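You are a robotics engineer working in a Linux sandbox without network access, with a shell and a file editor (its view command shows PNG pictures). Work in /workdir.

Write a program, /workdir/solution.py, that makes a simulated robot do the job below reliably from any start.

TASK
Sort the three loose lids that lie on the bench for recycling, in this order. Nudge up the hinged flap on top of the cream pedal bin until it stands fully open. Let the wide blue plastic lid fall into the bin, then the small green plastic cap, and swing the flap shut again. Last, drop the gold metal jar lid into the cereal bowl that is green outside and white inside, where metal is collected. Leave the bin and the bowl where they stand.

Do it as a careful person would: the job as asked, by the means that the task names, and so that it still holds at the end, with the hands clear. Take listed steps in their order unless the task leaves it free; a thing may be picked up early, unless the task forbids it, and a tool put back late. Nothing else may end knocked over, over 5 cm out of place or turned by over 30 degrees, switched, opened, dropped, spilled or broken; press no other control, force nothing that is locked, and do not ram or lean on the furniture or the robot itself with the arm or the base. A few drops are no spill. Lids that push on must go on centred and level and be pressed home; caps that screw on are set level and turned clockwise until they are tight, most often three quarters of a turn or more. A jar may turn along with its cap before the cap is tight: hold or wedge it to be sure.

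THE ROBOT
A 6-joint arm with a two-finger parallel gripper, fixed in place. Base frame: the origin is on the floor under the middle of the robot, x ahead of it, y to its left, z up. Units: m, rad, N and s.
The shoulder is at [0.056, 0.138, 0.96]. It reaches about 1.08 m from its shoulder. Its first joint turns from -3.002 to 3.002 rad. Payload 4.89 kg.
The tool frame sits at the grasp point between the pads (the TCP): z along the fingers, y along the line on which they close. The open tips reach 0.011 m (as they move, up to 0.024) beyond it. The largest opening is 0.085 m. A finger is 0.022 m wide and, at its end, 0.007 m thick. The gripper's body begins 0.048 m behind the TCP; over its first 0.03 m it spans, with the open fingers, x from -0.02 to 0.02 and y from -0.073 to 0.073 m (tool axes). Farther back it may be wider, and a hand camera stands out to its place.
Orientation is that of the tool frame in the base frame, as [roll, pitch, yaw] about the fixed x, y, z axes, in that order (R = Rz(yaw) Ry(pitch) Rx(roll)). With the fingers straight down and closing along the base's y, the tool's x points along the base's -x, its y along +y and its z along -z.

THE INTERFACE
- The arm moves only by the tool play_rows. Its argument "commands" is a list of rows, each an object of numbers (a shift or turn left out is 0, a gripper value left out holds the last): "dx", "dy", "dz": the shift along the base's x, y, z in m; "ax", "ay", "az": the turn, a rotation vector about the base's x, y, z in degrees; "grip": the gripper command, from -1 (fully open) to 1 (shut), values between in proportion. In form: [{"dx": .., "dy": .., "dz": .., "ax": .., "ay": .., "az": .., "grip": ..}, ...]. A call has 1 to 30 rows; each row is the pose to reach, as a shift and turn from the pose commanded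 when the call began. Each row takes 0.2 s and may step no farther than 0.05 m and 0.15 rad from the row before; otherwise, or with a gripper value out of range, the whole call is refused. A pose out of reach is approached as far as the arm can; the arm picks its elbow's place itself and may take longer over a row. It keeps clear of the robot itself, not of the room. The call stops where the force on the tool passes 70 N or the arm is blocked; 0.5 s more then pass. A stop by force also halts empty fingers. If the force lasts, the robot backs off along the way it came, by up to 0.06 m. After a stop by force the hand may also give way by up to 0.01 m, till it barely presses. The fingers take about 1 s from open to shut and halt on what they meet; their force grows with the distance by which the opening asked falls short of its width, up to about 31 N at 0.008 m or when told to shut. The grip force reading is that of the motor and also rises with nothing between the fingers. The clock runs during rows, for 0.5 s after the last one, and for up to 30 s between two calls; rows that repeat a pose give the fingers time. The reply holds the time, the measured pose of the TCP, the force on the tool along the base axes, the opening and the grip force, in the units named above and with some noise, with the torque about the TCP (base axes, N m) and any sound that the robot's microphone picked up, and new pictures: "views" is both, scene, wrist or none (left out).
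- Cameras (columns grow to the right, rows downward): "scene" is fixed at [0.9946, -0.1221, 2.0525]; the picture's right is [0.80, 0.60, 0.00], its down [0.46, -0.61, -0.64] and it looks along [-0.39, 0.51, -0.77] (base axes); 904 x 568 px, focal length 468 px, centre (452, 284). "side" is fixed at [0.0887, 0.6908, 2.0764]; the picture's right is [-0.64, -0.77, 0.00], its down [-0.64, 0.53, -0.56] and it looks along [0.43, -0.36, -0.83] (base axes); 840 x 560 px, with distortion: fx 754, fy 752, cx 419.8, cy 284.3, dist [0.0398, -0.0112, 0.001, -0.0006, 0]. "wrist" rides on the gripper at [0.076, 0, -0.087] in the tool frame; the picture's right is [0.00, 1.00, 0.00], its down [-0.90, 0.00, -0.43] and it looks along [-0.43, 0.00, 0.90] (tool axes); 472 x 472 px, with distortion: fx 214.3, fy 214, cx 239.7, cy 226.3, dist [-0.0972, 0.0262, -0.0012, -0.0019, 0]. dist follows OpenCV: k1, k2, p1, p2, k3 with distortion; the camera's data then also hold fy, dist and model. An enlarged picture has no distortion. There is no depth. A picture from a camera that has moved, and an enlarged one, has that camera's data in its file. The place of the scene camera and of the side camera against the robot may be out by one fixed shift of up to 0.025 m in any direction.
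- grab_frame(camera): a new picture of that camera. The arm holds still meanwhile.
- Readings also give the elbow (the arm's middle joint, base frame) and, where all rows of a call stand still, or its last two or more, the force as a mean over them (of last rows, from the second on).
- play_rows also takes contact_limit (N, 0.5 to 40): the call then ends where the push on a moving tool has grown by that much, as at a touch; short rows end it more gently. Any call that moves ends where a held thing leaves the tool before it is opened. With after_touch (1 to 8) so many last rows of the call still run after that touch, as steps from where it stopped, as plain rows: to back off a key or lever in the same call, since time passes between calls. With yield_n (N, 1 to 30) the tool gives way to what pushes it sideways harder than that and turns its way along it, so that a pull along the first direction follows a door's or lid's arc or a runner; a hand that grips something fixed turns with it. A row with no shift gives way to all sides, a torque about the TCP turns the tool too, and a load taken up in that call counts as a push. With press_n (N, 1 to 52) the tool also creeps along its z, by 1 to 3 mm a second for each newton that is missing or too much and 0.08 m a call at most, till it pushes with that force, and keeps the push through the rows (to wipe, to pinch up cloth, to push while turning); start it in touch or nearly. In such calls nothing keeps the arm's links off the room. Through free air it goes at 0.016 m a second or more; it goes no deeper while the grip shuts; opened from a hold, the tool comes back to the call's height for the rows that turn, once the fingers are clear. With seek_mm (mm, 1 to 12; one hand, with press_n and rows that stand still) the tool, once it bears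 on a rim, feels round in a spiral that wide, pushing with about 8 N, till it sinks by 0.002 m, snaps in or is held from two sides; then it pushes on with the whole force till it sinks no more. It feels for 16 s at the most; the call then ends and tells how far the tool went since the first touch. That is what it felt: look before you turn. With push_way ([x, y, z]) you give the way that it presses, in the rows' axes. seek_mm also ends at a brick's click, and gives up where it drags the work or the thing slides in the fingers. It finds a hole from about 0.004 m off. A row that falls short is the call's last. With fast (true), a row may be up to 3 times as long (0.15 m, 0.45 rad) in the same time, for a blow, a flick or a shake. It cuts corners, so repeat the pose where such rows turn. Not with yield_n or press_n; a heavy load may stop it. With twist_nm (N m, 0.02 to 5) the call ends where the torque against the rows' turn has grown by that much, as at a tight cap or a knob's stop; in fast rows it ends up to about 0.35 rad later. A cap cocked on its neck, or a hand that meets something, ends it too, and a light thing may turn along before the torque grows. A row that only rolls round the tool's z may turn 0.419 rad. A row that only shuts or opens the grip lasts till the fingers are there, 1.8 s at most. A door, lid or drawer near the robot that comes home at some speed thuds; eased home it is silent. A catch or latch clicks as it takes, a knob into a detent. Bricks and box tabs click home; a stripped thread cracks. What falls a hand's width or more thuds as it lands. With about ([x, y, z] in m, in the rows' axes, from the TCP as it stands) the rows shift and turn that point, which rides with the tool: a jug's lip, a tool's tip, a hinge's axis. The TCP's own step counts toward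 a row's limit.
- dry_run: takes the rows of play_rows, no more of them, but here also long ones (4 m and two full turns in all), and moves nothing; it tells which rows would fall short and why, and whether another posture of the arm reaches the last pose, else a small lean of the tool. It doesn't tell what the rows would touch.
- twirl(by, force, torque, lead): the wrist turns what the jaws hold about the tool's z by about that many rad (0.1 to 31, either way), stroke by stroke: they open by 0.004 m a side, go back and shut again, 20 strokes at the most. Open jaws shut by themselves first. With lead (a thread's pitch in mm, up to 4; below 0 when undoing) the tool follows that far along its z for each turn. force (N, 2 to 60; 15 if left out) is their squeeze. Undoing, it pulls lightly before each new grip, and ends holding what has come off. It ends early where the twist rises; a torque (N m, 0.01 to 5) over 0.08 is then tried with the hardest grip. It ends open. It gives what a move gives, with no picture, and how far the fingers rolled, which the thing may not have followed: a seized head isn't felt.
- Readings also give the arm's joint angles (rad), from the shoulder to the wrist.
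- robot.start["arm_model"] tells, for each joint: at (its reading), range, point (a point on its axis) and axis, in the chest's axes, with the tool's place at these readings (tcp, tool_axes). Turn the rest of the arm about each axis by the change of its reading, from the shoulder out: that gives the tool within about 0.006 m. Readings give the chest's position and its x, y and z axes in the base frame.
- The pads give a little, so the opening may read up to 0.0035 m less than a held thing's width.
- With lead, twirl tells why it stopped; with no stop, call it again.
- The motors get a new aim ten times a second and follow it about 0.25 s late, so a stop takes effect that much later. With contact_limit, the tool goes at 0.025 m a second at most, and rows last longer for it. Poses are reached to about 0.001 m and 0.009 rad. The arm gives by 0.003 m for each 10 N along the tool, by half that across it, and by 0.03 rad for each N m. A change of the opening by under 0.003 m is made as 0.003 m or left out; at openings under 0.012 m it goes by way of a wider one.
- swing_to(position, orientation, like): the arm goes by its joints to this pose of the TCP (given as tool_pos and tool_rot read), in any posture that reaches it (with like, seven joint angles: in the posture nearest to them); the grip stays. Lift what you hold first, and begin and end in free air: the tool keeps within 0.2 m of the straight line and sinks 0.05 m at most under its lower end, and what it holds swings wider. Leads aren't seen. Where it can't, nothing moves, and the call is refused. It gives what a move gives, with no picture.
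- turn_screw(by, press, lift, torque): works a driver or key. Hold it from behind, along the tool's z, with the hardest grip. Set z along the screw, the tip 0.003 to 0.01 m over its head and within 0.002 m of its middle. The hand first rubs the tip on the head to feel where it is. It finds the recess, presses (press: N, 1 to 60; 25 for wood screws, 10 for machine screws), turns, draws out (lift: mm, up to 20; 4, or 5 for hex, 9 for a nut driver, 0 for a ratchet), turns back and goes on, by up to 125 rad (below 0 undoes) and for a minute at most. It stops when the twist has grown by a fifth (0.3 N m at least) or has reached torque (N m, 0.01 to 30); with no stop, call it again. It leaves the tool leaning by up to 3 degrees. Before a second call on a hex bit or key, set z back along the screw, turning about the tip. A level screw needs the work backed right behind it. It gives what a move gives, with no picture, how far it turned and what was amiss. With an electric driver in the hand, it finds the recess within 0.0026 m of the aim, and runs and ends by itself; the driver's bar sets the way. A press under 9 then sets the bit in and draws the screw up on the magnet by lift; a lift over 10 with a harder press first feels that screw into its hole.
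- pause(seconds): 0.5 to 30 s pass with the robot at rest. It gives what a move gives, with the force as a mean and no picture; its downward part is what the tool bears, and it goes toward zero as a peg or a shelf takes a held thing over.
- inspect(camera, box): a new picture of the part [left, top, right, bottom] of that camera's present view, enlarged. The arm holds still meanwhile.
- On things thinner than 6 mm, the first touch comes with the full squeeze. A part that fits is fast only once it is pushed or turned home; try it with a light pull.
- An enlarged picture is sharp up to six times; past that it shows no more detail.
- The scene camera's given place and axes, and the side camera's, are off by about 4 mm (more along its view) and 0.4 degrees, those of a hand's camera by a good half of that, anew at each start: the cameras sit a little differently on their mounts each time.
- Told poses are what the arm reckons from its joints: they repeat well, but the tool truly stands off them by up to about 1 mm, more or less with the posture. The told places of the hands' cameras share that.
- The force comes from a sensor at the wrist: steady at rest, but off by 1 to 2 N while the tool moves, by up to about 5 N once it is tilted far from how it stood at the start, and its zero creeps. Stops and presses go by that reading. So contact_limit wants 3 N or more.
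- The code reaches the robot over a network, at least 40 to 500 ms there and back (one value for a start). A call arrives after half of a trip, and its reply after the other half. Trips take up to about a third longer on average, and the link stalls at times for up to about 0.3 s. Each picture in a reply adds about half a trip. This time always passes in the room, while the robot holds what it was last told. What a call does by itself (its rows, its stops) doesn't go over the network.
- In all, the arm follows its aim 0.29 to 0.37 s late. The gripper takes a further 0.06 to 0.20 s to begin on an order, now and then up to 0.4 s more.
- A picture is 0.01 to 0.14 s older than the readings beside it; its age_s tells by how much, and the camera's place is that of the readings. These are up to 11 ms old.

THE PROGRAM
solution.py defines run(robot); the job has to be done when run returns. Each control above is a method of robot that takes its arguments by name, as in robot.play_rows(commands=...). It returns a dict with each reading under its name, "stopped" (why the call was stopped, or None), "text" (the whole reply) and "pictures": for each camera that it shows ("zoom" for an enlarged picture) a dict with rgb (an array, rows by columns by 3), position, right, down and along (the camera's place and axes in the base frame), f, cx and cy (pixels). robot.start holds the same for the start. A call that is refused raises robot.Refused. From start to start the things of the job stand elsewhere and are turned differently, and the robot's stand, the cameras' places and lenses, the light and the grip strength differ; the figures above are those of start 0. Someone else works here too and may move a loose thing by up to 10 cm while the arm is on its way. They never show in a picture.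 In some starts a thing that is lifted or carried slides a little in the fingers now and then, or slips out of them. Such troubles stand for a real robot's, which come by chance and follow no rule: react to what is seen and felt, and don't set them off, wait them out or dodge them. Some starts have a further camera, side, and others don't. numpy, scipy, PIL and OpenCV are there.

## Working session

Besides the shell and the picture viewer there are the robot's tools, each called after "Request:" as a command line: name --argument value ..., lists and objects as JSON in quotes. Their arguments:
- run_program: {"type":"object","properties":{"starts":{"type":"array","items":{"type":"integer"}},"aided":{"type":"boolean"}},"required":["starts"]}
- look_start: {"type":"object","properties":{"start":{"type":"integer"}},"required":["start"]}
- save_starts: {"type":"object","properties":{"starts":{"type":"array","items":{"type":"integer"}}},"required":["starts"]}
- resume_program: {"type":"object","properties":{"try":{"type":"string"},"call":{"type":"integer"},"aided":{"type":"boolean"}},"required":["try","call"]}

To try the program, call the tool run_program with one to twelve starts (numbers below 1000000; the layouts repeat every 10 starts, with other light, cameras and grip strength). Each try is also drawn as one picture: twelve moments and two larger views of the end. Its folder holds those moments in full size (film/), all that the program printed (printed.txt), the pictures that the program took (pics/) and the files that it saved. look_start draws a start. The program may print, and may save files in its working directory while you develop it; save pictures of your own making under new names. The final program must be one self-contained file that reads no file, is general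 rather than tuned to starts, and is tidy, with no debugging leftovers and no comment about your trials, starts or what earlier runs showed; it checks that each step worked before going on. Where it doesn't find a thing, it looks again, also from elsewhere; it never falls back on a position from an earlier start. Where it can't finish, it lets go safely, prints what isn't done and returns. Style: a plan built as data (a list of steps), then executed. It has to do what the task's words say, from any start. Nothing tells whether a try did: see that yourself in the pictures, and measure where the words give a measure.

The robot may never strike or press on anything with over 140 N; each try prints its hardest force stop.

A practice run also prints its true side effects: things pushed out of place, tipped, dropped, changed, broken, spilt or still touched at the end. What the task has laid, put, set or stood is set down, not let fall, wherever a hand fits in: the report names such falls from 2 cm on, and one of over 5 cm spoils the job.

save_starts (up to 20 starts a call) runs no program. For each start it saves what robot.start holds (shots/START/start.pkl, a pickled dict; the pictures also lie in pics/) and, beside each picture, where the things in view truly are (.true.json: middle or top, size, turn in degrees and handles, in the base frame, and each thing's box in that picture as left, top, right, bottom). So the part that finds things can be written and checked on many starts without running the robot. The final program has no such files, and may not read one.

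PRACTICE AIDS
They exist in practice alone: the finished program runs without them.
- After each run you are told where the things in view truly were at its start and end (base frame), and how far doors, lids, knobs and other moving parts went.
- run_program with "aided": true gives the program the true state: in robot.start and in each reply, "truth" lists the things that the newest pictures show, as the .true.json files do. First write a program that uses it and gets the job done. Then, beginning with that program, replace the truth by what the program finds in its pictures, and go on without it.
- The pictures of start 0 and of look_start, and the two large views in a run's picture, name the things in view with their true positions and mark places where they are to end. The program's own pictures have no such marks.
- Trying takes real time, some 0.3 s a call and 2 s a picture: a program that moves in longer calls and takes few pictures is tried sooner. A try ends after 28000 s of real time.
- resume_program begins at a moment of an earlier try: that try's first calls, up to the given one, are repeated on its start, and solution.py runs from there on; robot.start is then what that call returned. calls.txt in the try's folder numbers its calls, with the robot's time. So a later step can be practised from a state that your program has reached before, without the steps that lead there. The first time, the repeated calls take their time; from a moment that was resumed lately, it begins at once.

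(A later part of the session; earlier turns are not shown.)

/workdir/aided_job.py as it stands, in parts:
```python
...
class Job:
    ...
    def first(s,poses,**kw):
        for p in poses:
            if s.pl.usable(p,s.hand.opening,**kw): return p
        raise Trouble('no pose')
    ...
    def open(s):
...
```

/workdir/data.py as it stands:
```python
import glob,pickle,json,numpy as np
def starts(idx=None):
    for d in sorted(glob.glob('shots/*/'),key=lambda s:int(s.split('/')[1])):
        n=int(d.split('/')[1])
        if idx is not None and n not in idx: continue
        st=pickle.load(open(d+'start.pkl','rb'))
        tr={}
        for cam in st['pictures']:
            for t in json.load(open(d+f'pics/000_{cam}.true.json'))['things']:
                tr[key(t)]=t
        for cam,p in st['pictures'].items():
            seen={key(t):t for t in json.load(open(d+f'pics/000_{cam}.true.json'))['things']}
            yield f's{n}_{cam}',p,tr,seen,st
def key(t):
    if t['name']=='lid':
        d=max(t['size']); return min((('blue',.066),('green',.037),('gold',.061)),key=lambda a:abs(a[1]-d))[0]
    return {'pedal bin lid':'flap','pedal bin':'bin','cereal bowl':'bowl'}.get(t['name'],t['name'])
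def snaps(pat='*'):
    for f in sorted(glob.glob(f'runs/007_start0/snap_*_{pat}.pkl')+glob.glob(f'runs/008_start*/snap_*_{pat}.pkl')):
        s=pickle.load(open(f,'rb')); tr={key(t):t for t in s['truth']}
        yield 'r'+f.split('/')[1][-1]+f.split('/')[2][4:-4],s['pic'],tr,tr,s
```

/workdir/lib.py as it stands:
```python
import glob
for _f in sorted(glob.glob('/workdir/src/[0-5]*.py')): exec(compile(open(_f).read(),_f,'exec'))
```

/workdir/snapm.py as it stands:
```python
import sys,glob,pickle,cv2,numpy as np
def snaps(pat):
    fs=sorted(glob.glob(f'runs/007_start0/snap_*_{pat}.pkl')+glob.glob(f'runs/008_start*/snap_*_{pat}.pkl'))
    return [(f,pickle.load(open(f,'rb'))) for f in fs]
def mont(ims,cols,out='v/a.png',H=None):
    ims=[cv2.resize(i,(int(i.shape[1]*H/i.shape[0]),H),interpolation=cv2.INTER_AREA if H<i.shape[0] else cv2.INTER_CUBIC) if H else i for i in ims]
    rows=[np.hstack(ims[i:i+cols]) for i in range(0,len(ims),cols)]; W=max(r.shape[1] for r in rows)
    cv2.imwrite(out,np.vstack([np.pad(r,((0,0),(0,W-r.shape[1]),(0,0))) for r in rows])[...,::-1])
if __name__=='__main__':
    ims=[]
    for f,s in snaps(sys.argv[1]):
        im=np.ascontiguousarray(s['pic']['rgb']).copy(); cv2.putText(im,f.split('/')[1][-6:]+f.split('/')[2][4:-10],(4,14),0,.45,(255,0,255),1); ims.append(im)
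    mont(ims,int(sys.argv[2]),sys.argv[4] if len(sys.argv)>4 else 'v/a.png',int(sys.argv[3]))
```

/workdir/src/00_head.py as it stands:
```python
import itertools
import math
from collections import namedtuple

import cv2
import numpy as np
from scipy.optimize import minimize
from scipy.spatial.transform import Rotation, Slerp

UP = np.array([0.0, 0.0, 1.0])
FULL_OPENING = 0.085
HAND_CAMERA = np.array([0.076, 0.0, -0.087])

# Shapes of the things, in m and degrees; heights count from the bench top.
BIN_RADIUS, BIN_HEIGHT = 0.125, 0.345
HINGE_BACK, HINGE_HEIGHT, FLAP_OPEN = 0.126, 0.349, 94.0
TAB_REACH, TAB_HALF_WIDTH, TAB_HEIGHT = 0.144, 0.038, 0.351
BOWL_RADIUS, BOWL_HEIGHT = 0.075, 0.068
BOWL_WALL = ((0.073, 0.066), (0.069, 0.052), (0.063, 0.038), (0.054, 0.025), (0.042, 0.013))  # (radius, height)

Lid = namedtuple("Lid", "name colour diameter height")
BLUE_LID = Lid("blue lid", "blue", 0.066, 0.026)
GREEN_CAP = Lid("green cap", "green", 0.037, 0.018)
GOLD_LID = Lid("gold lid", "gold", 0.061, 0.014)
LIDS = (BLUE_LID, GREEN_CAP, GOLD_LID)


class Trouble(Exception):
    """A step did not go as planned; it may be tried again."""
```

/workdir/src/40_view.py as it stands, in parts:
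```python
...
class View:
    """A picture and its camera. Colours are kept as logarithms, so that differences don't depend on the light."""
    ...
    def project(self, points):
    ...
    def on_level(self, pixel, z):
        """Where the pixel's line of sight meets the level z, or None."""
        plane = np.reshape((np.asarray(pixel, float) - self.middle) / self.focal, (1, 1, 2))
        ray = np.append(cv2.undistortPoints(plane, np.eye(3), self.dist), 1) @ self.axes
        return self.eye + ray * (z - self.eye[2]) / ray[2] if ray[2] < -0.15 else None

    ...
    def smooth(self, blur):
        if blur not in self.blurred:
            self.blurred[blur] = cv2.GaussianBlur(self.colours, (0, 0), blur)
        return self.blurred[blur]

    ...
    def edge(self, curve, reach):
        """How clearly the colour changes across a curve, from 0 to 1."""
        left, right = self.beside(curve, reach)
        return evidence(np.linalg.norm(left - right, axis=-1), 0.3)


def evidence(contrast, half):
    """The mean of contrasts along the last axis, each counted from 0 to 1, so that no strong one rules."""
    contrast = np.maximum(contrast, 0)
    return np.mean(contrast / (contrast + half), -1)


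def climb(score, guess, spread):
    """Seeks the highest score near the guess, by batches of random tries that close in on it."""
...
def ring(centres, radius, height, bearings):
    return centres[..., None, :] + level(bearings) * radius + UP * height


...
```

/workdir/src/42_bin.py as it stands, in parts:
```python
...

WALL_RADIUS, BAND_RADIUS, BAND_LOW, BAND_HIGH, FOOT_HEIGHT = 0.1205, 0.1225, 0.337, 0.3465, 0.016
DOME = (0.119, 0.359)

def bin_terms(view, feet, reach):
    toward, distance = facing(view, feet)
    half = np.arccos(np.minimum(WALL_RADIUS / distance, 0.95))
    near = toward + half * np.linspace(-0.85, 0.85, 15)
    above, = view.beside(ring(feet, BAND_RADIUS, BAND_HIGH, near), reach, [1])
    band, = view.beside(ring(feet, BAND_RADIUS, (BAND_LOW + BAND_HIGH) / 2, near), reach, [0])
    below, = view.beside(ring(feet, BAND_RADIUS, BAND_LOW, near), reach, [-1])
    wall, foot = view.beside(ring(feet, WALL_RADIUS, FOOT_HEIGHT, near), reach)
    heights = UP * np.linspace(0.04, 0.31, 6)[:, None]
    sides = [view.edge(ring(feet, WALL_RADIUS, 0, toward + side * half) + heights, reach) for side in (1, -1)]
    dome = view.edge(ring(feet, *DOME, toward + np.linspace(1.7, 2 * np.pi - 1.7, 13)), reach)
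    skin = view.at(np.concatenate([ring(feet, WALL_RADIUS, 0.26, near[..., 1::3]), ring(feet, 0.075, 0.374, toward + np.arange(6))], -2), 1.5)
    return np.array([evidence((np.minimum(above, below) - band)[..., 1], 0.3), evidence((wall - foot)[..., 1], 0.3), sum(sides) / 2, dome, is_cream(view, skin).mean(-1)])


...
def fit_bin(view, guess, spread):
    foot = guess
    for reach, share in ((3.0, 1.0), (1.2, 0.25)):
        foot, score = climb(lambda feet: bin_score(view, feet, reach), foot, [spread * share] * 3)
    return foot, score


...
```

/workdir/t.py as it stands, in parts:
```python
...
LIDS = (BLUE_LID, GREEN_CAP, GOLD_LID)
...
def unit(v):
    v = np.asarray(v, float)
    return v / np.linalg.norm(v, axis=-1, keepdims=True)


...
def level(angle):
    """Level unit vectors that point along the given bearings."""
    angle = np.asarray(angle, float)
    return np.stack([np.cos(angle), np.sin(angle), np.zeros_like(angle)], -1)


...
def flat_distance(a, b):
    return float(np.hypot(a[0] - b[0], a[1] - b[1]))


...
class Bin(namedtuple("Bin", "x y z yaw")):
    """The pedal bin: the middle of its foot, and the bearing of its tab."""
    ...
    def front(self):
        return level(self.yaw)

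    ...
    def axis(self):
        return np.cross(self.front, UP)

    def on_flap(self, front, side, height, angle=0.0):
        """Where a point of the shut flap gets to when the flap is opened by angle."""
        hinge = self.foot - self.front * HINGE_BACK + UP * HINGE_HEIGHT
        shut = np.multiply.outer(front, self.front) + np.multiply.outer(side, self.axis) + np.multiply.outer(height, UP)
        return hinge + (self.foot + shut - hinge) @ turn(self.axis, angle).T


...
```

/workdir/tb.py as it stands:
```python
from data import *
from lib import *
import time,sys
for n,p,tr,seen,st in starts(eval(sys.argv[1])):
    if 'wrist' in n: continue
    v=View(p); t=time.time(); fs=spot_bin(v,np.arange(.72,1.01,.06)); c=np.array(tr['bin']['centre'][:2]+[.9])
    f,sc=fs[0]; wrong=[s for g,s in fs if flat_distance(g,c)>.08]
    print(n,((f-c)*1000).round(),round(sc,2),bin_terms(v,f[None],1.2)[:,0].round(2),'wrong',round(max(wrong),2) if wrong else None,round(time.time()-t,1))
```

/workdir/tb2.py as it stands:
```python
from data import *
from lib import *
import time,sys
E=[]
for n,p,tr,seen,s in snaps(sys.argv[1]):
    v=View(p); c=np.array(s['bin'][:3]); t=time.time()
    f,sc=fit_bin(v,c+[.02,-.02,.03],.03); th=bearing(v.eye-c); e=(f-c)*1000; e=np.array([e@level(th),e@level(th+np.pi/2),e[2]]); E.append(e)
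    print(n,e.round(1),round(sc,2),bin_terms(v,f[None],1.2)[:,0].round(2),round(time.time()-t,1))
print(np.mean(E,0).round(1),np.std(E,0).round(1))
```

```bash
cd /workdir && python3 - <<'E'
s=open('src/42_bin.py').read()
s=s.replace("0.1205, 0.1225, 0.337, 0.3465, 0.016\nDOME = (0.119, 0.359)","0.1222, 0.123, 0.337, 0.3465, 0.025\nDOME_RING, DOME_HEIGHT, DOME_ROUND = 0.09, 0.348, 0.0325")
s=s.replace("""    dome = view.edge(ring(feet, *DOME, toward + np.linspace(1.7, 2 * np.pi - 1.7, 13)), reach)
""","""    far = toward + np.linspace(1.5, 2 * np.pi - 1.5, 15)
    core = ring(feet, DOME_RING, DOME_HEIGHT, far)
    dome = view.edge(core + DOME_ROUND * unit(np.cross(level(far + np.pi / 2), view.eye - core)), reach)
""")
open('src/42_bin.py','w').write(s)
E
python3 tb2.py binA_wrist; python3 tb.py 'range(10,120)' | cut -c1-100
```

```text
r0_01_binA_wrist [-2.2  3.  -1.2] 0.69 [0.62 0.7  0.71 0.74 1.  ] 0.1
r1_01_binA_wrist [ 1.  -1.5  3. ] 0.63 [0.55 0.63 0.63 0.74 1.  ] 0.1
r2_01_binA_wrist [-0.6  1.5  3.1] 0.63 [0.53 0.6  0.68 0.76 1.  ] 0.1
r3_01_binA_wrist [ 1.7 -2.7  2.1] 0.62 [0.52 0.63 0.64 0.72 1.  ] 0.1
r4_01_binA_wrist [ 3.5 -0.3 -0.7] 0.63 [0.52 0.63 0.69 0.74 1.  ] 0.1
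r5_01_binA_wrist [-5.5  6.2 -4.1] 0.67 [0.6  0.71 0.73 0.7  1.  ] 0.1
r6_01_binA_wrist [ 5.3 -2.8  3.6] 0.68 [0.62 0.73 0.7  0.72 1.  ] 0.1
r7_01_binA_wrist [ 2.5 -0.5  5.9] 0.7 [0.63 0.68 0.71 0.79 1.  ] 0.1
r8_01_binA_wrist [-4.   1.2 -0.6] 0.66 [0.6  0.7  0.67 0.72 1.  ] 0.1
r9_01_binA_wrist [3.8 0.9 3.9] 0.69 [0.6  0.71 0.73 0.75 1.  ] 0.1
[0.5 0.5 1.5] [3.4 2.6 2.9]
s10_scene [ 1. -4. 14.] 0.64 [0.47 0.76 0.69 0.78 1.  ] wrong 0.29 0.9
s10_side [-1. -8. 10.] 0.42 [0.51 0.   0.59 0.39 1.  ] wrong 0.25 1.0
s11_scene [-3. 13. 27.] 0.68 [0.53 0.76 0.75 0.79 1.  ] wrong 0.31 1.0
s11_side [ 6. -0. 19.] 0.36 [0.5  0.05 0.55 0.48 0.82] wrong 0.21 0.8
s12_scene [1. 1. 3.] 0.71 [0.62 0.8  0.71 0.79 1.  ] wrong 0.33 0.9
s12_side [-1.  3. 15.] 0.38 [0.5  0.   0.41 0.41 1.  ] wrong 0.24 0.9
s13_scene [  2. -11.  14.] 0.57 [0.44 0.78 0.7  0.71 0.91] wrong 0.29 0.8
s13_side [-2. -6. 16.] 0.66 [0.48 0.74 0.73 0.78 1.  ] wrong 0.35 0.9
s14_scene [  5. -11.  21.] 0.62 [0.42 0.77 0.7  0.73 1.  ] wrong 0.21 0.8
s14_side [ 1. -4. 26.] 0.41 [0.08 0.62 0.57 0.74 0.91] wrong 0.24 0.8
s15_scene [ 5. 13. 22.] 0.32 [0.34 0.21 0.5  0.32 0.91] wrong 0.18 0.8
s15_side [ 5.  2. 15.] 0.67 [0.51 0.74 0.74 0.77 1.  ] wrong 0.36 0.8
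s16_scene [ 4.  5. 15.] 0.28 [0.46 0.   0.29 0.42 0.82] wrong 0.22 0.8
s16_side [ 2. -1. 16.] 0.66 [0.54 0.62 0.72 0.79 1.  ] wrong 0.38 1.1
s17_scene [ 4. -7. 21.] 0.39 [0.32 0.45 0.44 0.76 0.82] wrong 0.22 0.7
s17_side [ 0. -1. 16.] 0.67 [0.53 0.75 0.7  0.78 1.  ] wrong 0.33 0.9
s18_scene [ 4. -2. 12.] 0.43 [0.55 0.   0.5  0.44 1.  ] wrong 0.24 1.0
s18_side [ 438.  151. -191.] 0.25 [0.17 0.02 0.24 0.51 1.  ] wrong 0.25 0.8
s19_scene [ 7. -0. 20.] 0.62 [0.44 0.76 0.62 0.79 1.  ] wrong 0.22 0.8
s19_side [247.  36. -64.] 0.26 [0.14 0.04 0.43 0.49 0.91] wrong 0.26 0.8
s100_scene [-3.  3. 16.] 0.67 [0.53 0.78 0.65 0.81 1.  ] wrong 0.26 0.8
s100_side [-6.  0. 24.] 0.52 [0.41 0.57 0.65 0.49 1.  ] wrong 0.24 0.8
s101_scene [ 3.  4. 11.] 0.71 [0.59 0.8  0.73 0.79 1.  ] wrong 0.32 1.1
s101_side [ 2.  1. 20.] 0.67 [0.55 0.76 0.67 0.78 1.  ] wrong 0.33 1.1
s102_scene [-6.  7. 20.] 0.68 [0.56 0.77 0.69 0.79 1.  ] wrong 0.32 0.8
s102_side [-3.  6. 20.] 0.4 [0.07 0.68 0.69 0.77 0.82] wrong 0.28 0.8
s103_scene [ 0. -1. 26.] 0.43 [0.47 0.   0.52 0.55 1.  ] wrong 0.19 0.8
s103_side [ 2. -6. 20.] 0.61 [0.4  0.73 0.66 0.76 1.  ] wrong 0.27 1.0
s104_scene [ 1. -4. 12.] 0.62 [0.43 0.77 0.67 0.75 1.  ] wrong 0.27 0.8
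s104_side [ -7. -10.  23.] 0.39 [0.04 0.54 0.61 0.75 0.91] wrong 0.28 0.8
s105_scene [ 4. -1. 24.] 0.32 [0.4  0.14 0.46 0.46 0.82] wrong 0.21 0.7
s105_side [ 9. -1. 21.] 0.64 [0.4  0.73 0.77 0.76 1.  ] wrong None 0.9
s106_scene [ 3. -1. 12.] 0.5 [0.38 0.6  0.65 0.68 0.91] wrong 0.33 0.9
s106_side [-5.  8. 11.] 0.66 [0.53 0.65 0.75 0.76 1.  ] wrong 0.37 1.0
s107_scene [ 1. -7. 25.] 0.59 [0.33 0.75 0.7  0.76 1.  ] wrong 0.27 0.8
s107_side [ 0. -5. 24.] 0.45 [0.32 0.63 0.61 0.52 0.91] wrong 0.21 0.7
s108_scene [ 3. -8. 19.] 0.63 [0.47 0.72 0.69 0.74 1.  ] wrong 0.26 0.8
s108_side [-4.  3. 34.] 0.31 [0.28 0.05 0.46 0.47 0.91] wrong 0.2 0.7
s109_scene [ 3. -4. 22.] 0.68 [0.55 0.75 0.68 0.81 1.  ] wrong 0.33 0.9
s109_side [ 276.   12. -112.] 0.24 [0.14 0.09 0.29 0.5  0.91] wrong 0.24 0.8
s110_scene [-3.  4. 16.] 0.51 [0.48 0.4  0.7  0.45 1.  ] wrong 0.34 0.8
s110_side [-2.  1.  7.] 0.63 [0.47 0.68 0.66 0.78 1.  ] wrong 0.37 1.0
s111_scene [-2.  2. 23.] 0.63 [0.4  0.75 0.72 0.79 1.  ] wrong 0.24 1.0
s111_side [-11.   4.  25.] 0.51 [0.44 0.38 0.63 0.58 1.  ] wrong 0.24 0.8
s112_scene [-2.  5. 24.] 0.63 [0.45 0.75 0.69 0.76 1.  ] wrong 0.23 0.8
s112_side [ 2.  3. 28.] 0.51 [0.41 0.51 0.62 0.53 1.  ] wrong 0.21 0.7
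s113_scene [ 4.  5. 24.] 0.64 [0.47 0.75 0.72 0.71 1.  ] wrong None 0.9
s113_side [-5.  3. 28.] 0.43 [0.28 0.64 0.52 0.57 0.91] wrong 0.22 0.7
s114_scene [ 0. -2.  8.] 0.4 [0.15 0.54 0.64 0.77 0.82] wrong 0.28 0.8
s114_side [ 3.  6. 13.] 0.66 [0.52 0.75 0.69 0.78 1.  ] wrong 0.36 0.9
s115_scene [ 6. -0. 21.] 0.4 [0.27 0.72 0.55 0.4  0.91] wrong 0.19 0.7
s115_side [ 4. -6. 15.] 0.46 [0.39 0.37 0.68 0.81 0.82] wrong 0.25 0.8
s116_scene [ 3.  2. 15.] 0.55 [0.45 0.7  0.65 0.72 0.91] wrong 0.28 0.8
s116_side [ 1.  5. 24.] 0.39 [0.34 0.1  0.52 0.5  1.  ] wrong 0.19 0.8
s117_scene [  3. -19.  20.] 0.52 [0.44 0.61 0.63 0.47 1.  ] wrong 0.26 0.8
s117_side [-3. -1. 19.] 0.4 [0.5  0.   0.52 0.4  1.  ] wrong 0.21 0.9
s118_scene [ 519. -103.   37.] 0.21 [0.07 0.17 0.26 0.38 1.  ] wrong 0.21 1.0
s118_side [-1. -4. 22.] 0.66 [0.53 0.57 0.74 0.79 1.  ] wrong 0.38 0.9
s119_scene [ 4. -6. 23.] 0.61 [0.39 0.72 0.68 0.77 1.  ] wrong 0.31 0.8
s119_side [ -5.  90. -35.] 0.31 [0.1  0.11 0.5  0.66 0.91] wrong 0.31 0.9
```

```bash
cd /workdir && python3 - <<'E'
from data import *
from lib import *
from snapm import mont
ims=[]
for pat,g in (('overbin_blue_wrist',1),('dropped_green_wrist',.5),('inbin_green_wrist',.5),('binAopen_wrist',1)):
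  for n,p,tr,seen,s in snaps(pat):
    if n[1] not in '01368': continue
    im=(255*(p['rgb']/255.)**g).astype(np.uint8).copy(); v=View(p)
    if 'green' in pat:
        for k in ('blue','green'):
            if k in tr: cv2.circle(im,tuple(int(x) for x in v.project(np.array(tr[k]['centre']))),22,(255,0,255),1)
    ims.append(im)
mont(ims,5,H=380)
E
grep -c thud runs/008_start*/printed.txt runs/007_start0/printed.txt; grep -h thud runs/008_start[13]/printed.txt | cut -c1-150
```

```text
runs/008_start1/printed.txt:2
runs/008_start2/printed.txt:2
runs/008_start3/printed.txt:2
runs/008_start4/printed.txt:2
runs/008_start5/printed.txt:2
runs/008_start6/printed.txt:2
runs/008_start7/printed.txt:2
runs/008_start8/printed.txt:3
runs/008_start9/printed.txt:2
runs/007_start0/printed.txt:2
  t 82.2 [0.6369, -0.2535, 1.3253] F [0.3, -1.6, -0.6] w 0.0851 0.0  ['heard: thud']
  t 115.8 [0.6367, -0.2536, 1.3253] F [0.1, -2.0, -0.3] w 0.0851 0.1  ['heard: thud']
  t 74.8 [0.6753, 0.1511, 1.3249] F [0.0, -0.7, 0.9] w 0.0851 0.1  ['heard: thud']
  t 105.9 [0.6755, 0.1522, 1.3244] F [0.3, -0.5, 0.8] w 0.0851 0.1  ['heard: thud']
```

View /workdir/v/a.png

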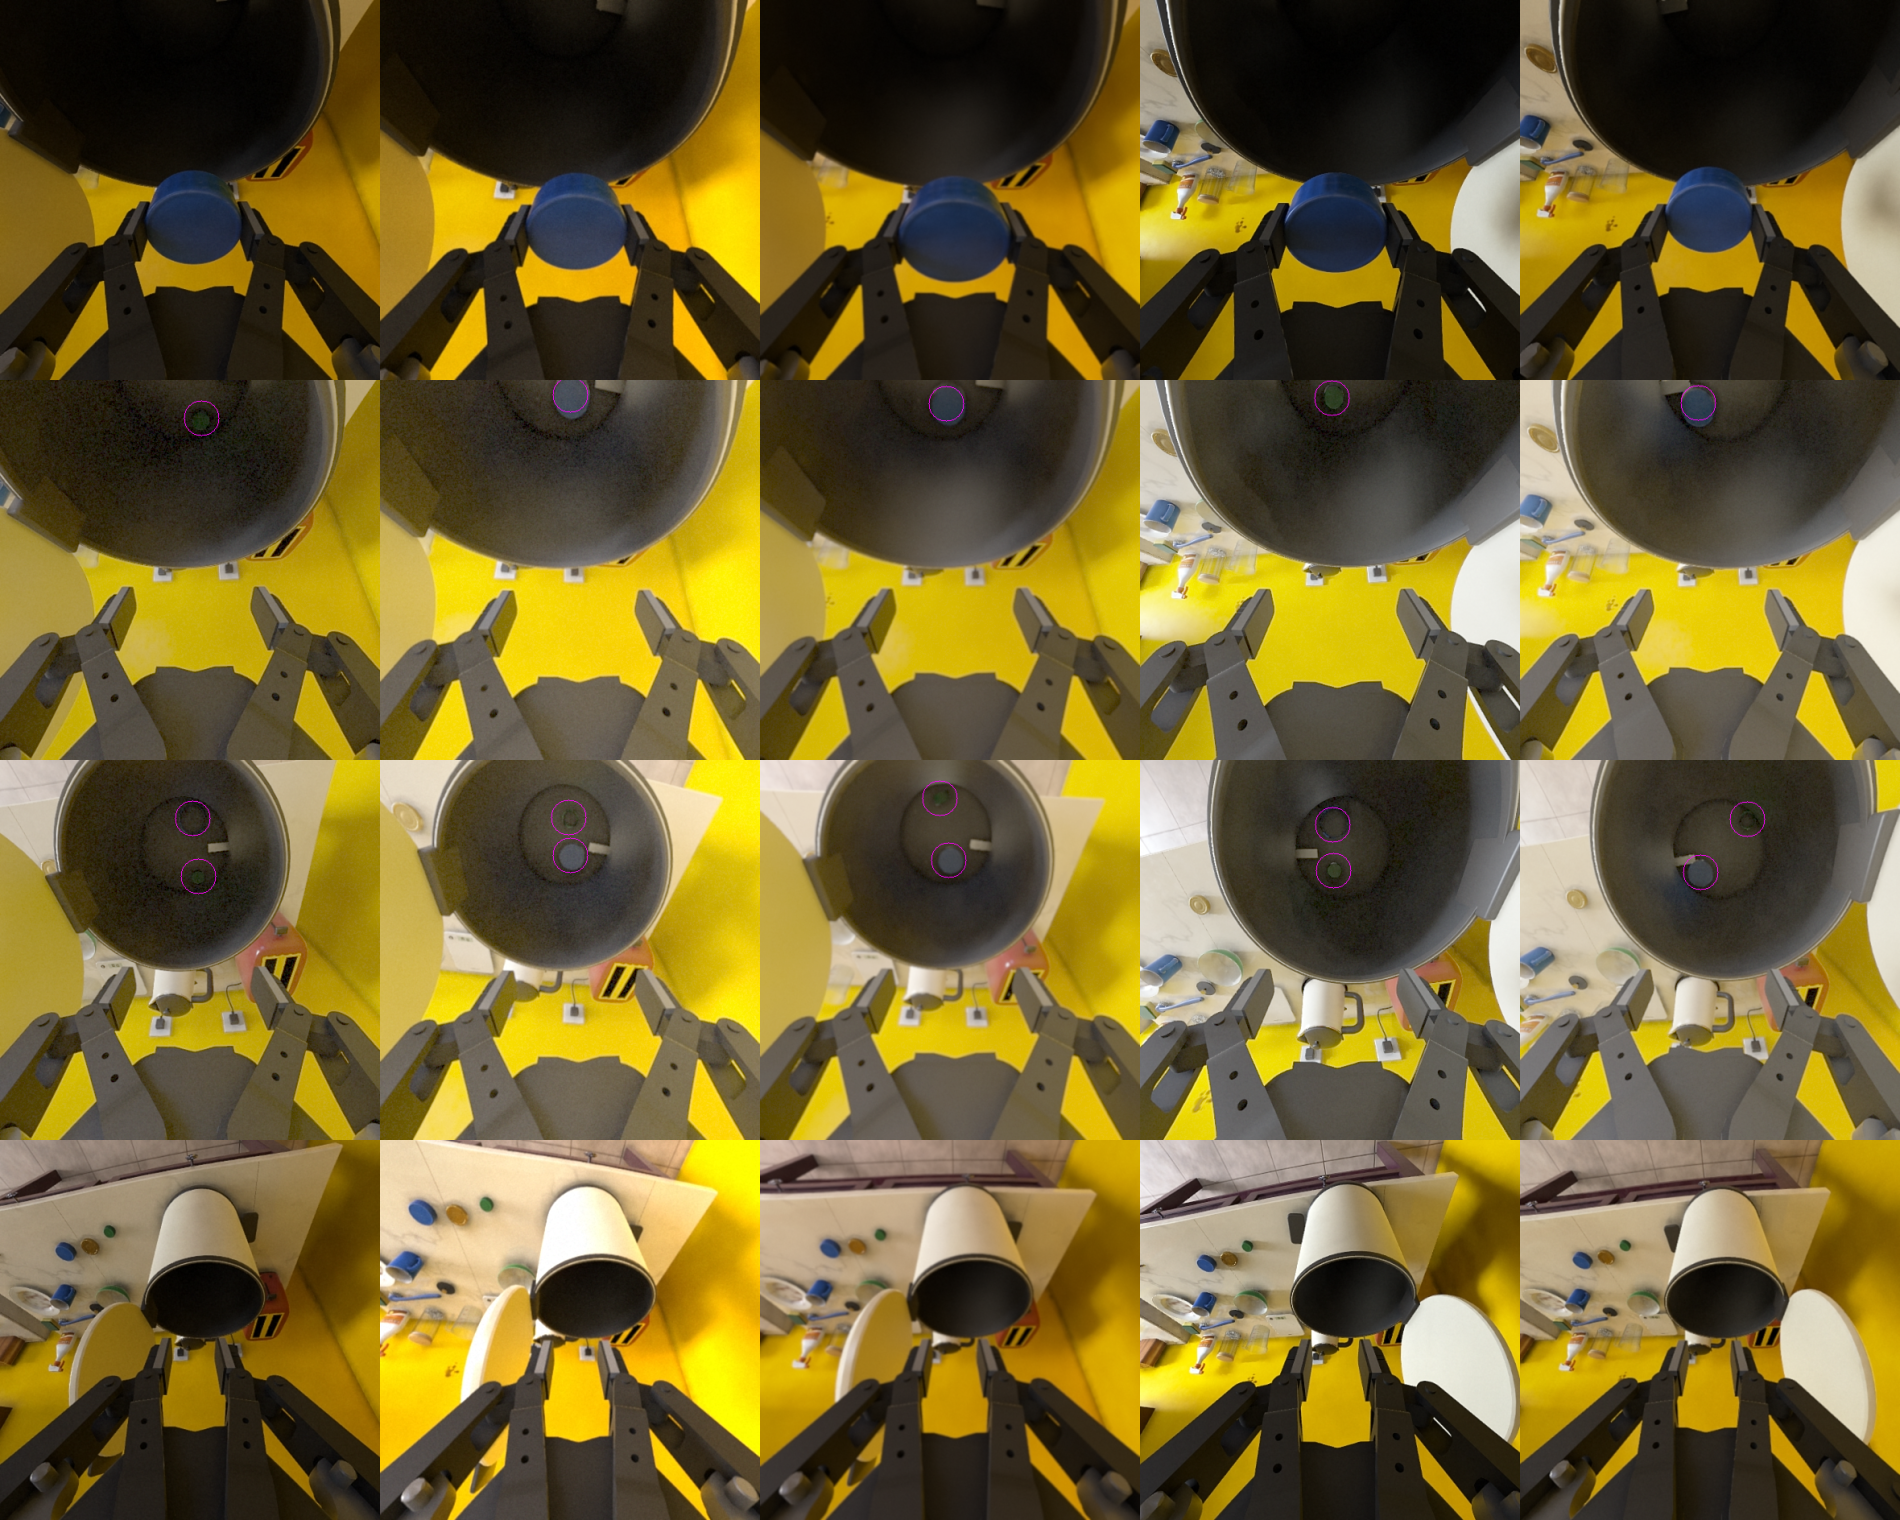

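```bash
cd /workdir && python3 - <<'E'
s=open('src/00_head.py').read()
s=s.replace("TAB_REACH, TAB_HALF_WIDTH, TAB_HEIGHT = 0.144, 0.038, 0.351","TAB_REACH, TAB_HALF_WIDTH, TAB_HEIGHT = 0.144, 0.039, 0.354\nPEDAL_REACH, PEDAL_HALF_WIDTH, PEDAL_HEIGHT = 0.173, 0.046, 0.03")
s=s.replace("from scipy.optimize import minimize\n","from scipy.ndimage import median_filter\nfrom scipy.optimize import least_squares\n")
open('src/00_head.py','w').write(s)
s=open('src/42_bin.py').read()
s+='''def plate_score(view, place, reach, half_width, height, margin):
    """How well a dark plate that juts out of the bin stands out; place(front, side, height) gives its points."""
    rim = np.array([(reach, side, 1, 0) for side in np.linspace(-0.8, 0.8, 7) * half_width]
                   + [(reach - back, way * half_width, 0, way) for back in (0.008, 0.016, 0.024) for way in (1, -1)])
    edge, outward = rim[:, :2], rim[:, 2:] * margin
    inner = view.at(place(*(edge - outward).T, np.full(len(rim), height)))
    outer = [view.at(place(*(edge + outward).T, np.full(len(rim), height + lift))) for lift in (-0.0045, 0, 0.0045)]
    return evidence(np.concatenate([(colours - inner)[..., 0] for colours in outer], -1), 0.5)


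def tab_score(view, place):
    return plate_score(view, place, TAB_REACH, TAB_HALF_WIDTH, TAB_HEIGHT, 0.002)


def fit_yaw(view, foot):
    yaws = np.radians(np.arange(0, 360, 0.5))[:, None]

    def place(front, side, height):
        return foot + level(yaws) * front[:, None] - level(yaws + np.pi / 2) * side[:, None] + UP * height[:, None]

    scores = (plate_score(view, place, TAB_REACH, TAB_HALF_WIDTH, TAB_HEIGHT, 0.003) + plate_score(view, place, PEDAL_REACH, PEDAL_HALF_WIDTH, PEDAL_HEIGHT, 0.005)) / 2
    return yaws[:,0], scores


'''
open('src/42_bin.py','w').write(s)
E
python3 - <<'E'
from data import *
from lib import *
for n,p,tr,seen,s in snaps('binA_wrist'):
    v=View(p); b=Bin(*s['bin']); f,sc=fit_bin(v,b.foot+.01,.03)
    y,sc=fit_yaw(v,f); i=np.argmax(sc); d=np.degrees((y-y[i]+np.pi)%(2*np.pi)-np.pi)
    print(n,'yaw err',np.degrees((y[i]-b.yaw+np.pi)%(2*np.pi)-np.pi).round(1),sc[i].round(2),'second',sc[abs(d)>25].max().round(2),d[abs(d)>25][np.argmax(sc[abs(d)>25])])
for pat in ('fork_wrist','shut_wrist'):
  for n,p,tr,seen,s in snaps(pat):
    v=View(p); b=Bin(*s['bin']); M=np.array([b.front,b.axis,UP])
    o,sc=climb(lambda t: tab_score(v,lambda *a: b.on_flap(*a)+(t@M)[:,None]),[.004,0,-.004],[.005,.003,.005])
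    print(n,(o*1000).round(1),round(sc,2))
for n,p,tr,seen,s in snaps('opened_wrist'):
    v=View(p); b=Bin(*s['bin']); A=np.arange(80,102,.1)
    sc=np.array([tab_score(v,lambda *a:b.on_flap(*a,ang)) for ang in A]); i=np.argmax(sc)
    print(n,A[i].round(1),sc[i].round(2),'second',sc[abs(A-A[i])>1.5].max().round(2),A[abs(A-A[i])>1.5][np.argmax(sc[abs(A-A[i])>1.5])].round(1))
E
```

```text
r0_01_binA_wrist yaw err -1.0 0.44 second 0.18 -35.50000000000001
r1_01_binA_wrist yaw err -0.5 0.24 second 0.11 -40.99999999999999
r2_01_binA_wrist yaw err -1.5 0.39 second 0.16 -34.49999999999999
r3_01_binA_wrist yaw err 0.0 0.29 second 0.12 121.49999999999997
r4_01_binA_wrist yaw err -1.0 0.44 second 0.14 -34.00000000000002
r5_01_binA_wrist yaw err -0.8 0.31 second 0.15 125.00000000000001
r6_01_binA_wrist yaw err 0.8 0.51 second 0.15 146.5
r7_01_binA_wrist yaw err -1.0 0.37 second 0.18 -35.50000000000001
r8_01_binA_wrist yaw err -0.0 0.46 second 0.15 -60.000000000000036
r9_01_binA_wrist yaw err 0.0 0.39 second 0.18 -28.500000000000007
r0_03_fork_wrist [-0.8 -0.7  0.7] 0.49
r1_03_fork_wrist [-0.6 -3.4  3.2] 0.47
r2_03_fork_wrist [-2.4  1.1 -1.2] 0.46
r3_03_fork_wrist [ 0.9 -1.1  1.9] 0.46
r4_03_fork_wrist [ 1.  -1.1  0.4] 0.46
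r5_03_fork_wrist [-3.6  3.3 -2.9] 0.49
r6_03_fork_wrist [ 0.9  5.9 -1.4] 0.48
r7_03_fork_wrist [ 1.5 -8.1  0.5] 0.49
r8_03_fork_wrist [-4.9 -3.1  3.5] 0.44
r9_03_fork_wrist [ 0.9 -7.4  1.3] 0.49
r0_19_shut_wrist [-1.   0.1  0.3] 0.49
r1_19_shut_wrist [-0.8 -2.2  3.2] 0.47
r2_32_shut_wrist [-1.8  0.  -1.1] 0.46
r3_19_shut_wrist [ 0.4 -0.3  2. ] 0.46
r4_19_shut_wrist [ 1.3 -1.3  0.4] 0.46
r5_19_shut_wrist [-3.9  3.9 -2.3] 0.49
r7_19_shut_wrist [ 2.7 -9.2  0.1] 0.49
r8_25_shut_wrist [-3.9 -0.8  3.2] 0.45
r9_19_shut_wrist [ 1.3 -7.9  1.2] 0.48
r0_04_opened_wrist 94.1 0.51 second 0.22 92.1
r1_04_opened_wrist 94.5 0.39 second 0.08 92.9
r2_04_opened_wrist 93.4 0.43 second 0.14 88.8
r3_04_opened_wrist 93.8 0.38 second 0.08 92.2
r4_04_opened_wrist 94.1 0.47 second 0.2 91.9
r5_04_opened_wrist 93.5 0.41 second 0.07 91.9
r6_04_opened_wrist 93.6 0.44 second 0.09 92.0
r7_04_opened_wrist 93.5 0.46 second 0.22 91.5
r8_04_opened_wrist 94.6 0.42 second 0.07 93.0
r9_04_opened_wrist 94.2 0.44 second 0.14 89.6
```

```bash
cd /workdir && cat > src/44_lids.py <<'E'
# ---------------------------------------------------------------- seeing the lids and the bowl

Sighting = namedtuple("Sighting", "centre axis misfit")
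COMPASS = level(np.linspace(0, 2 * np.pi, 24, endpoint=False))


def contrast_to_bench(view, bench):
    """Each pixel's colour against the pale ground in a hand's span around it."""
    cell = 0.025 * view.focal[0] / max(view.eye[2] - bench, 0.2)
    small = cv2.resize(view.colours, None, fx=1 / cell, fy=1 / cell, interpolation=cv2.INTER_AREA)
    dark = small[..., 1] < np.percentile(small[..., 1], 75) - 0.6
    small[dark] = np.median(small[~dark], axis=0)
    return view.smooth(0.7) - cv2.resize(median_filter(small, size=(9, 9, 1), mode="mirror"), tuple(view.size))


def greenness(colours):
    return 0.75 * (colours[..., 1] - colours[..., 0]) + 0.25 * (2 * colours[..., 1] - colours[..., 0] - colours[..., 2]) * 1.0


def colour_mask(contrast, colour):
    red, green, blue = np.moveaxis(contrast, -1, 0)
    greenish = (green - red) + 0.25 * (green - blue)
    if colour == "blue":
        return (blue - red > 0.45) & (blue - green > 0.2) & (greenish > 0.1)
    if colour == "green":
        return (greenish > 0.28) & (blue - green < 0.05)
    return (green - blue > 0.4) & (abs(greenish) < 0.2) & (green > -1.2)


def lid_points(lid, centre, axis):
    """Points round the lid's two rims."""
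    across = unit(np.cross(axis, [0.3, 0.2, 1.0]))
    rim = (COMPASS[:, :1] * across + COMPASS[:, 1:2] * np.cross(axis, across)) * lid.diameter / 2
    return centre + np.vstack([rim + axis * lid.height / 2, rim - axis * lid.height / 2])


def extent(pixels):
    return (pixels @ COMPASS[:, :2].T).max(0)


def fit_lid(view, lid, pixels, ground):
    """The pose, flat or on its edge, in which the lid's outline best matches that of the pixels."""
    seen, fits = extent(pixels) + 0.4, []
    for turned in (None, 0.0, 1.0, 2.0):
        z = ground + (lid.height if turned is None else lid.diameter) / 2
        guess = view.on_level(pixels.mean(0), z)
        if guess is None:
            continue
        radius = lid.diameter / 2 * view.focal[0] / np.linalg.norm(guess - view.eye)

        def pose(p):
            return np.array([p[0], p[1], z]), UP if turned is None else level(p[2])

        fit = least_squares(lambda p: (extent(view.project(lid_points(lid, *pose(p)))) - seen) / (radius + 5),
                            [*guess[:2], turned or 0.0], x_scale=[0.01, 0.01, 0.5], max_nfev=12)
        fits.append(Sighting(*pose(fit.x), math.sqrt(np.mean(fit.fun ** 2)) + (0 if turned is None else 0.03)))
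    return min(fits, key=lambda fit: fit.misfit, default=None)


def spot_lids(view, lid, ground):
    """The blobs that might be the lid, the best match first."""
    contrast = contrast_to_bench(view, ground)
    mask = cv2.morphologyEx(colour_mask(contrast, lid.colour).astype(np.uint8), cv2.MORPH_CLOSE, np.ones((3, 3), np.uint8))
    found = []
    for contour in cv2.findContours(mask, cv2.RETR_EXTERNAL, cv2.CHAIN_APPROX_NONE)[0]:
        pixels = contour[:, 0].astype(float)
        place = view.on_level(pixels.mean(0), ground + lid.height / 2)
        if len(pixels) < 12 or place is None or not 0.3 < flat_distance(place, (0, 0)) < 1.3:
            continue
        area = cv2.contourArea(cv2.convexHull(contour))
        expected = cv2.contourArea(cv2.convexHull(view.project(lid_points(lid, place, UP)).astype(np.float32)))
        if 0.15 < area / expected < 2.0:
            s = fit_lid(view, lid, pixels, ground)
            if s is not None:
                found.append((s, round(area / expected,2), round(cv2.contourArea(contour)/area,2), pixels.mean(0)))
    return sorted(found, key=lambda s: s[0].misfit)


E
cat > tl.py <<'E'
from data import *
from lib import *
import time,sys
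src=starts(eval(sys.argv[2])) if sys.argv[1]=='s' else snaps(sys.argv[2])
for n,p,tr,seen,s in src:
    v=View(p); t=time.time(); out=''
    g=.9+(0 if 'wrist' in n else .02)
    for lid in LIDS:
        fs=spot_lids(v,lid,g); c=np.array(tr[lid.colour]['centre']) if lid.colour in tr else None
        right=[f for f in fs if c is not None and flat_distance(f[0].centre,c)<.04]; wrong=[f for f in fs if not any(f is r for r in right)]
        out+=' | '+lid.colour[:2]
        if right: f=right[0]; out+=' %.0f,%.0f m%.2f%s f%.2f'%(*(1000*(f[0].centre-c)[:2]),f[0].misfit,'' if f[0].axis[2] else 'E',f[2])
        else: out+=' MISS' if lid.colour in seen else ' -'
        for f in wrong[:2]:
            if f[0].misfit<.2: out+=' W%.2f%s@%d,%d f%.2f'%(f[0].misfit,'' if f[0].axis[2] else 'E',*f[3],f[2])
    print(n,out)
E
time python3 tl.py s 'range(10)' | grep -v wrist; python3 tl.py r binA_wrist
```

```text
s0_scene  | bl -5,-3 m0.06 f0.97 | gr -5,-5 m0.05 f0.98 | go -6,-3 m0.05 f0.98
s0_side  | bl 3,-6 m0.10 f0.95 W0.15@319,149 f0.89 | gr MISS | go 1,-3 m0.05 f0.97
s1_scene  | bl -21,-4 m0.06 f0.98 | gr -21,-5 m0.06 f0.98 | go -19,-4 m0.05 f0.97 W0.13E@685,329 f0.86
s1_side  | bl -4,-1 m0.14 f0.97 W0.10@119,347 f0.92 | gr MISS W0.12@623,121 f0.33 W0.20E@753,293 f0.87 | go 3,-1 m0.06 f0.98 W0.09E@772,324 f0.07
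s2_scene  | bl -4,-5 m0.05 f0.98 | gr -3,-6 m0.04 f0.96 | go -2,-4 m0.03 f0.98
s2_side  | bl 4,1 m0.10 f0.97 W0.17@385,104 f0.91 | gr -3,4 m0.10E f0.97 | go 2,5 m0.04 f0.98 W0.09E@94,328 f0.50 W0.17E@564,203 f0.45
s3_scene  | bl 6,-3 m0.13 f0.98 W0.12@132,409 f0.93 W0.14E@569,157 f0.74 | gr 5,-2 m0.10 f0.97 W0.17@642,178 f0.71 | go 8,-0 m0.06 f0.91 W0.11E@219,459 f0.84
s3_side  | bl -5,1 m0.06 f0.98 | gr -5,-1 m0.06 f0.99 W0.17E@468,262 f0.52 | go -3,1 m0.05 f0.97
s4_scene  | bl 5,5 m0.10 f0.96 | gr 5,6 m0.07 f0.97 W0.19@721,310 f0.63 | go 5,6 m0.05 f0.97 W0.18E@702,449 f0.18
s4_side  | bl 4,3 m0.06 f0.98 | gr 5,3 m0.05 f0.97 | go 5,4 m0.05 f0.98 W0.10E@347,378 f0.61
s5_scene  | bl 6,3 m0.06 f0.98 | gr 6,3 m0.05 f0.98 | go 6,5 m0.04 f0.97
s5_side  | bl 4,-8 m0.05 f0.97 W0.17E@379,374 f0.87 | gr 6,-7 m0.05 f0.97 | go 6,-4 m0.03 f0.98 W0.20E@309,348 f0.72
s6_scene  | bl 10,7 m0.10 f0.97 W0.14@778,161 f0.82 | gr 11,8 m0.07 f0.98 W0.14@744,217 f0.67 | go 13,10 m0.03 f0.96 W0.12E@246,446 f0.83
s6_side  | bl -4,5 m0.05 f0.98 | gr -4,4 m0.04 f0.97 | go -3,5 m0.04 f0.98 W0.10E@221,548 f0.94 W0.12E@252,266 f0.82
s7_scene  | bl -3,11 m0.12 f0.97 W0.15@120,401 f0.93 | gr -4,11 m0.11 f0.99 | go -5,13 m0.06 f0.98 W0.18E@218,461 f0.46
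s7_side  | bl -5,-0 m0.07 f0.97 | gr -5,-1 m0.05 f0.97 | go -5,1 m0.05 f0.97 W0.11E@309,372 f0.93
s8_scene  | bl 9,-20 m0.12 f0.97 W0.12@197,205 f0.92 | gr 7,-15 m0.10 f0.97 | go 7,-14 m0.05 f0.97 W0.18E@121,549 f0.86
s8_side  | bl -2,-5 m0.06 f0.97 | gr -0,-5 m0.05 f0.97 | go -0,-3 m0.06 f0.97
s9_scene  | bl 0,2 m0.06 f0.98 W0.13E@415,322 f0.83 | gr -1,2 m0.03 f0.98 | go -0,3 m0.04 f0.97
s9_side  | bl -3,-8 m0.11 f0.97 W0.12@389,94 f0.91 | gr -5,-6 m0.08 f0.98 | go -5,-3 m0.04 f0.98 W0.09E@100,326 f0.58 W0.11E@590,75 f0.89
r0_01_binA_wrist  | bl 6,-4 m0.10 f0.96 | gr 2,-2 m0.08 f0.97 | go 3,-2 m0.06 f0.98 W0.19@309,115 f0.13
r1_01_binA_wrist  | bl 1,-4 m0.14 f0.97 | gr 2,-1 m0.11 f0.97 | go 3,-3 m0.09 f0.98
r2_01_binA_wrist  | bl 4,1 m0.14 f0.97 | gr 3,2 m0.13 f0.98 W0.11@405,190 f0.45 | go 3,3 m0.12 f0.95 W0.10E@305,117 f0.38
r3_01_binA_wrist  | bl 3,3 m0.15 f0.97 | gr 1,4 m0.14 f0.97 | go 2,4 m0.10 f0.98 W0.15E@312,116 f0.51
r4_01_binA_wrist  | bl 3,-1 m0.14 f0.97 | gr -0,-2 m0.14 f0.98 W0.18@378,201 f0.17 | go -0,-1 m0.13 f0.94 W0.11E@307,110 f0.20 W0.15E@319,162 f0.37
r5_01_binA_wrist  | bl 8,-1 m0.13 f0.98 | gr 5,-0 m0.09 f0.98 | go 5,1 m0.07 f0.97
r6_01_binA_wrist  | bl 0,-3 m0.10 f0.97 | gr -2,-0 m0.08 f0.95 | go -2,1 m0.06 f0.97
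r7_01_binA_wrist  | bl 7,-2 m0.09 f0.97 | gr 2,-0 m0.07 f0.96 W0.08@377,210 f0.88 | go 4,1 m0.04 f0.97
r8_01_binA_wrist  | bl 0,1 m0.12 f0.95 | gr 0,2 m0.10 f0.95 | go -1,3 m0.08 f0.97
r9_01_binA_wrist  | bl 6,-6 m0.12 f0.97 | gr 1,-4 m0.09 f0.97 W0.12E@392,8 f0.97 | go 2,-2 m0.07 f0.97 W0.10E@307,117 f0.14 W0.14E@393,12 f0.10
real	0m7.089s
user	0m7.111s
sys	0m0.219s
```

```bash
cd /workdir && cat > dl.py <<'E'
from data import *
from lib import *
from snapm import mont
def show(src,names,fn):
    ims=[]
    for n,p,tr,seen,s in src:
        if not any(n.startswith(x) for x in names): continue
        v=View(p); g=.9+(0 if 'wrist' in n else .02); im=p['rgb'].copy(); c=contrast_to_bench(v,g)
        for lid,col in zip(LIDS,((0,255,255),(255,255,255),(255,0,255))):
            m=colour_mask(c,lid.colour).astype(np.uint8)
            cv2.drawContours(im,cv2.findContours(m,cv2.RETR_LIST,cv2.CHAIN_APPROX_NONE)[0],-1,col,1)
        ims.append(cv2.resize(im,(int(im.shape[1]*600/im.shape[0]),600)))
    return ims
if __name__=='__main__':
    a=show(starts([1,3]),['s3_scene','s1_side'],0); b=show(snaps('binA_wrist'),['r3','r2','r7'],0)
    mont([np.hstack(a),np.hstack(b)],1)
E
python3 dl.py
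```

```text
(no output)
```

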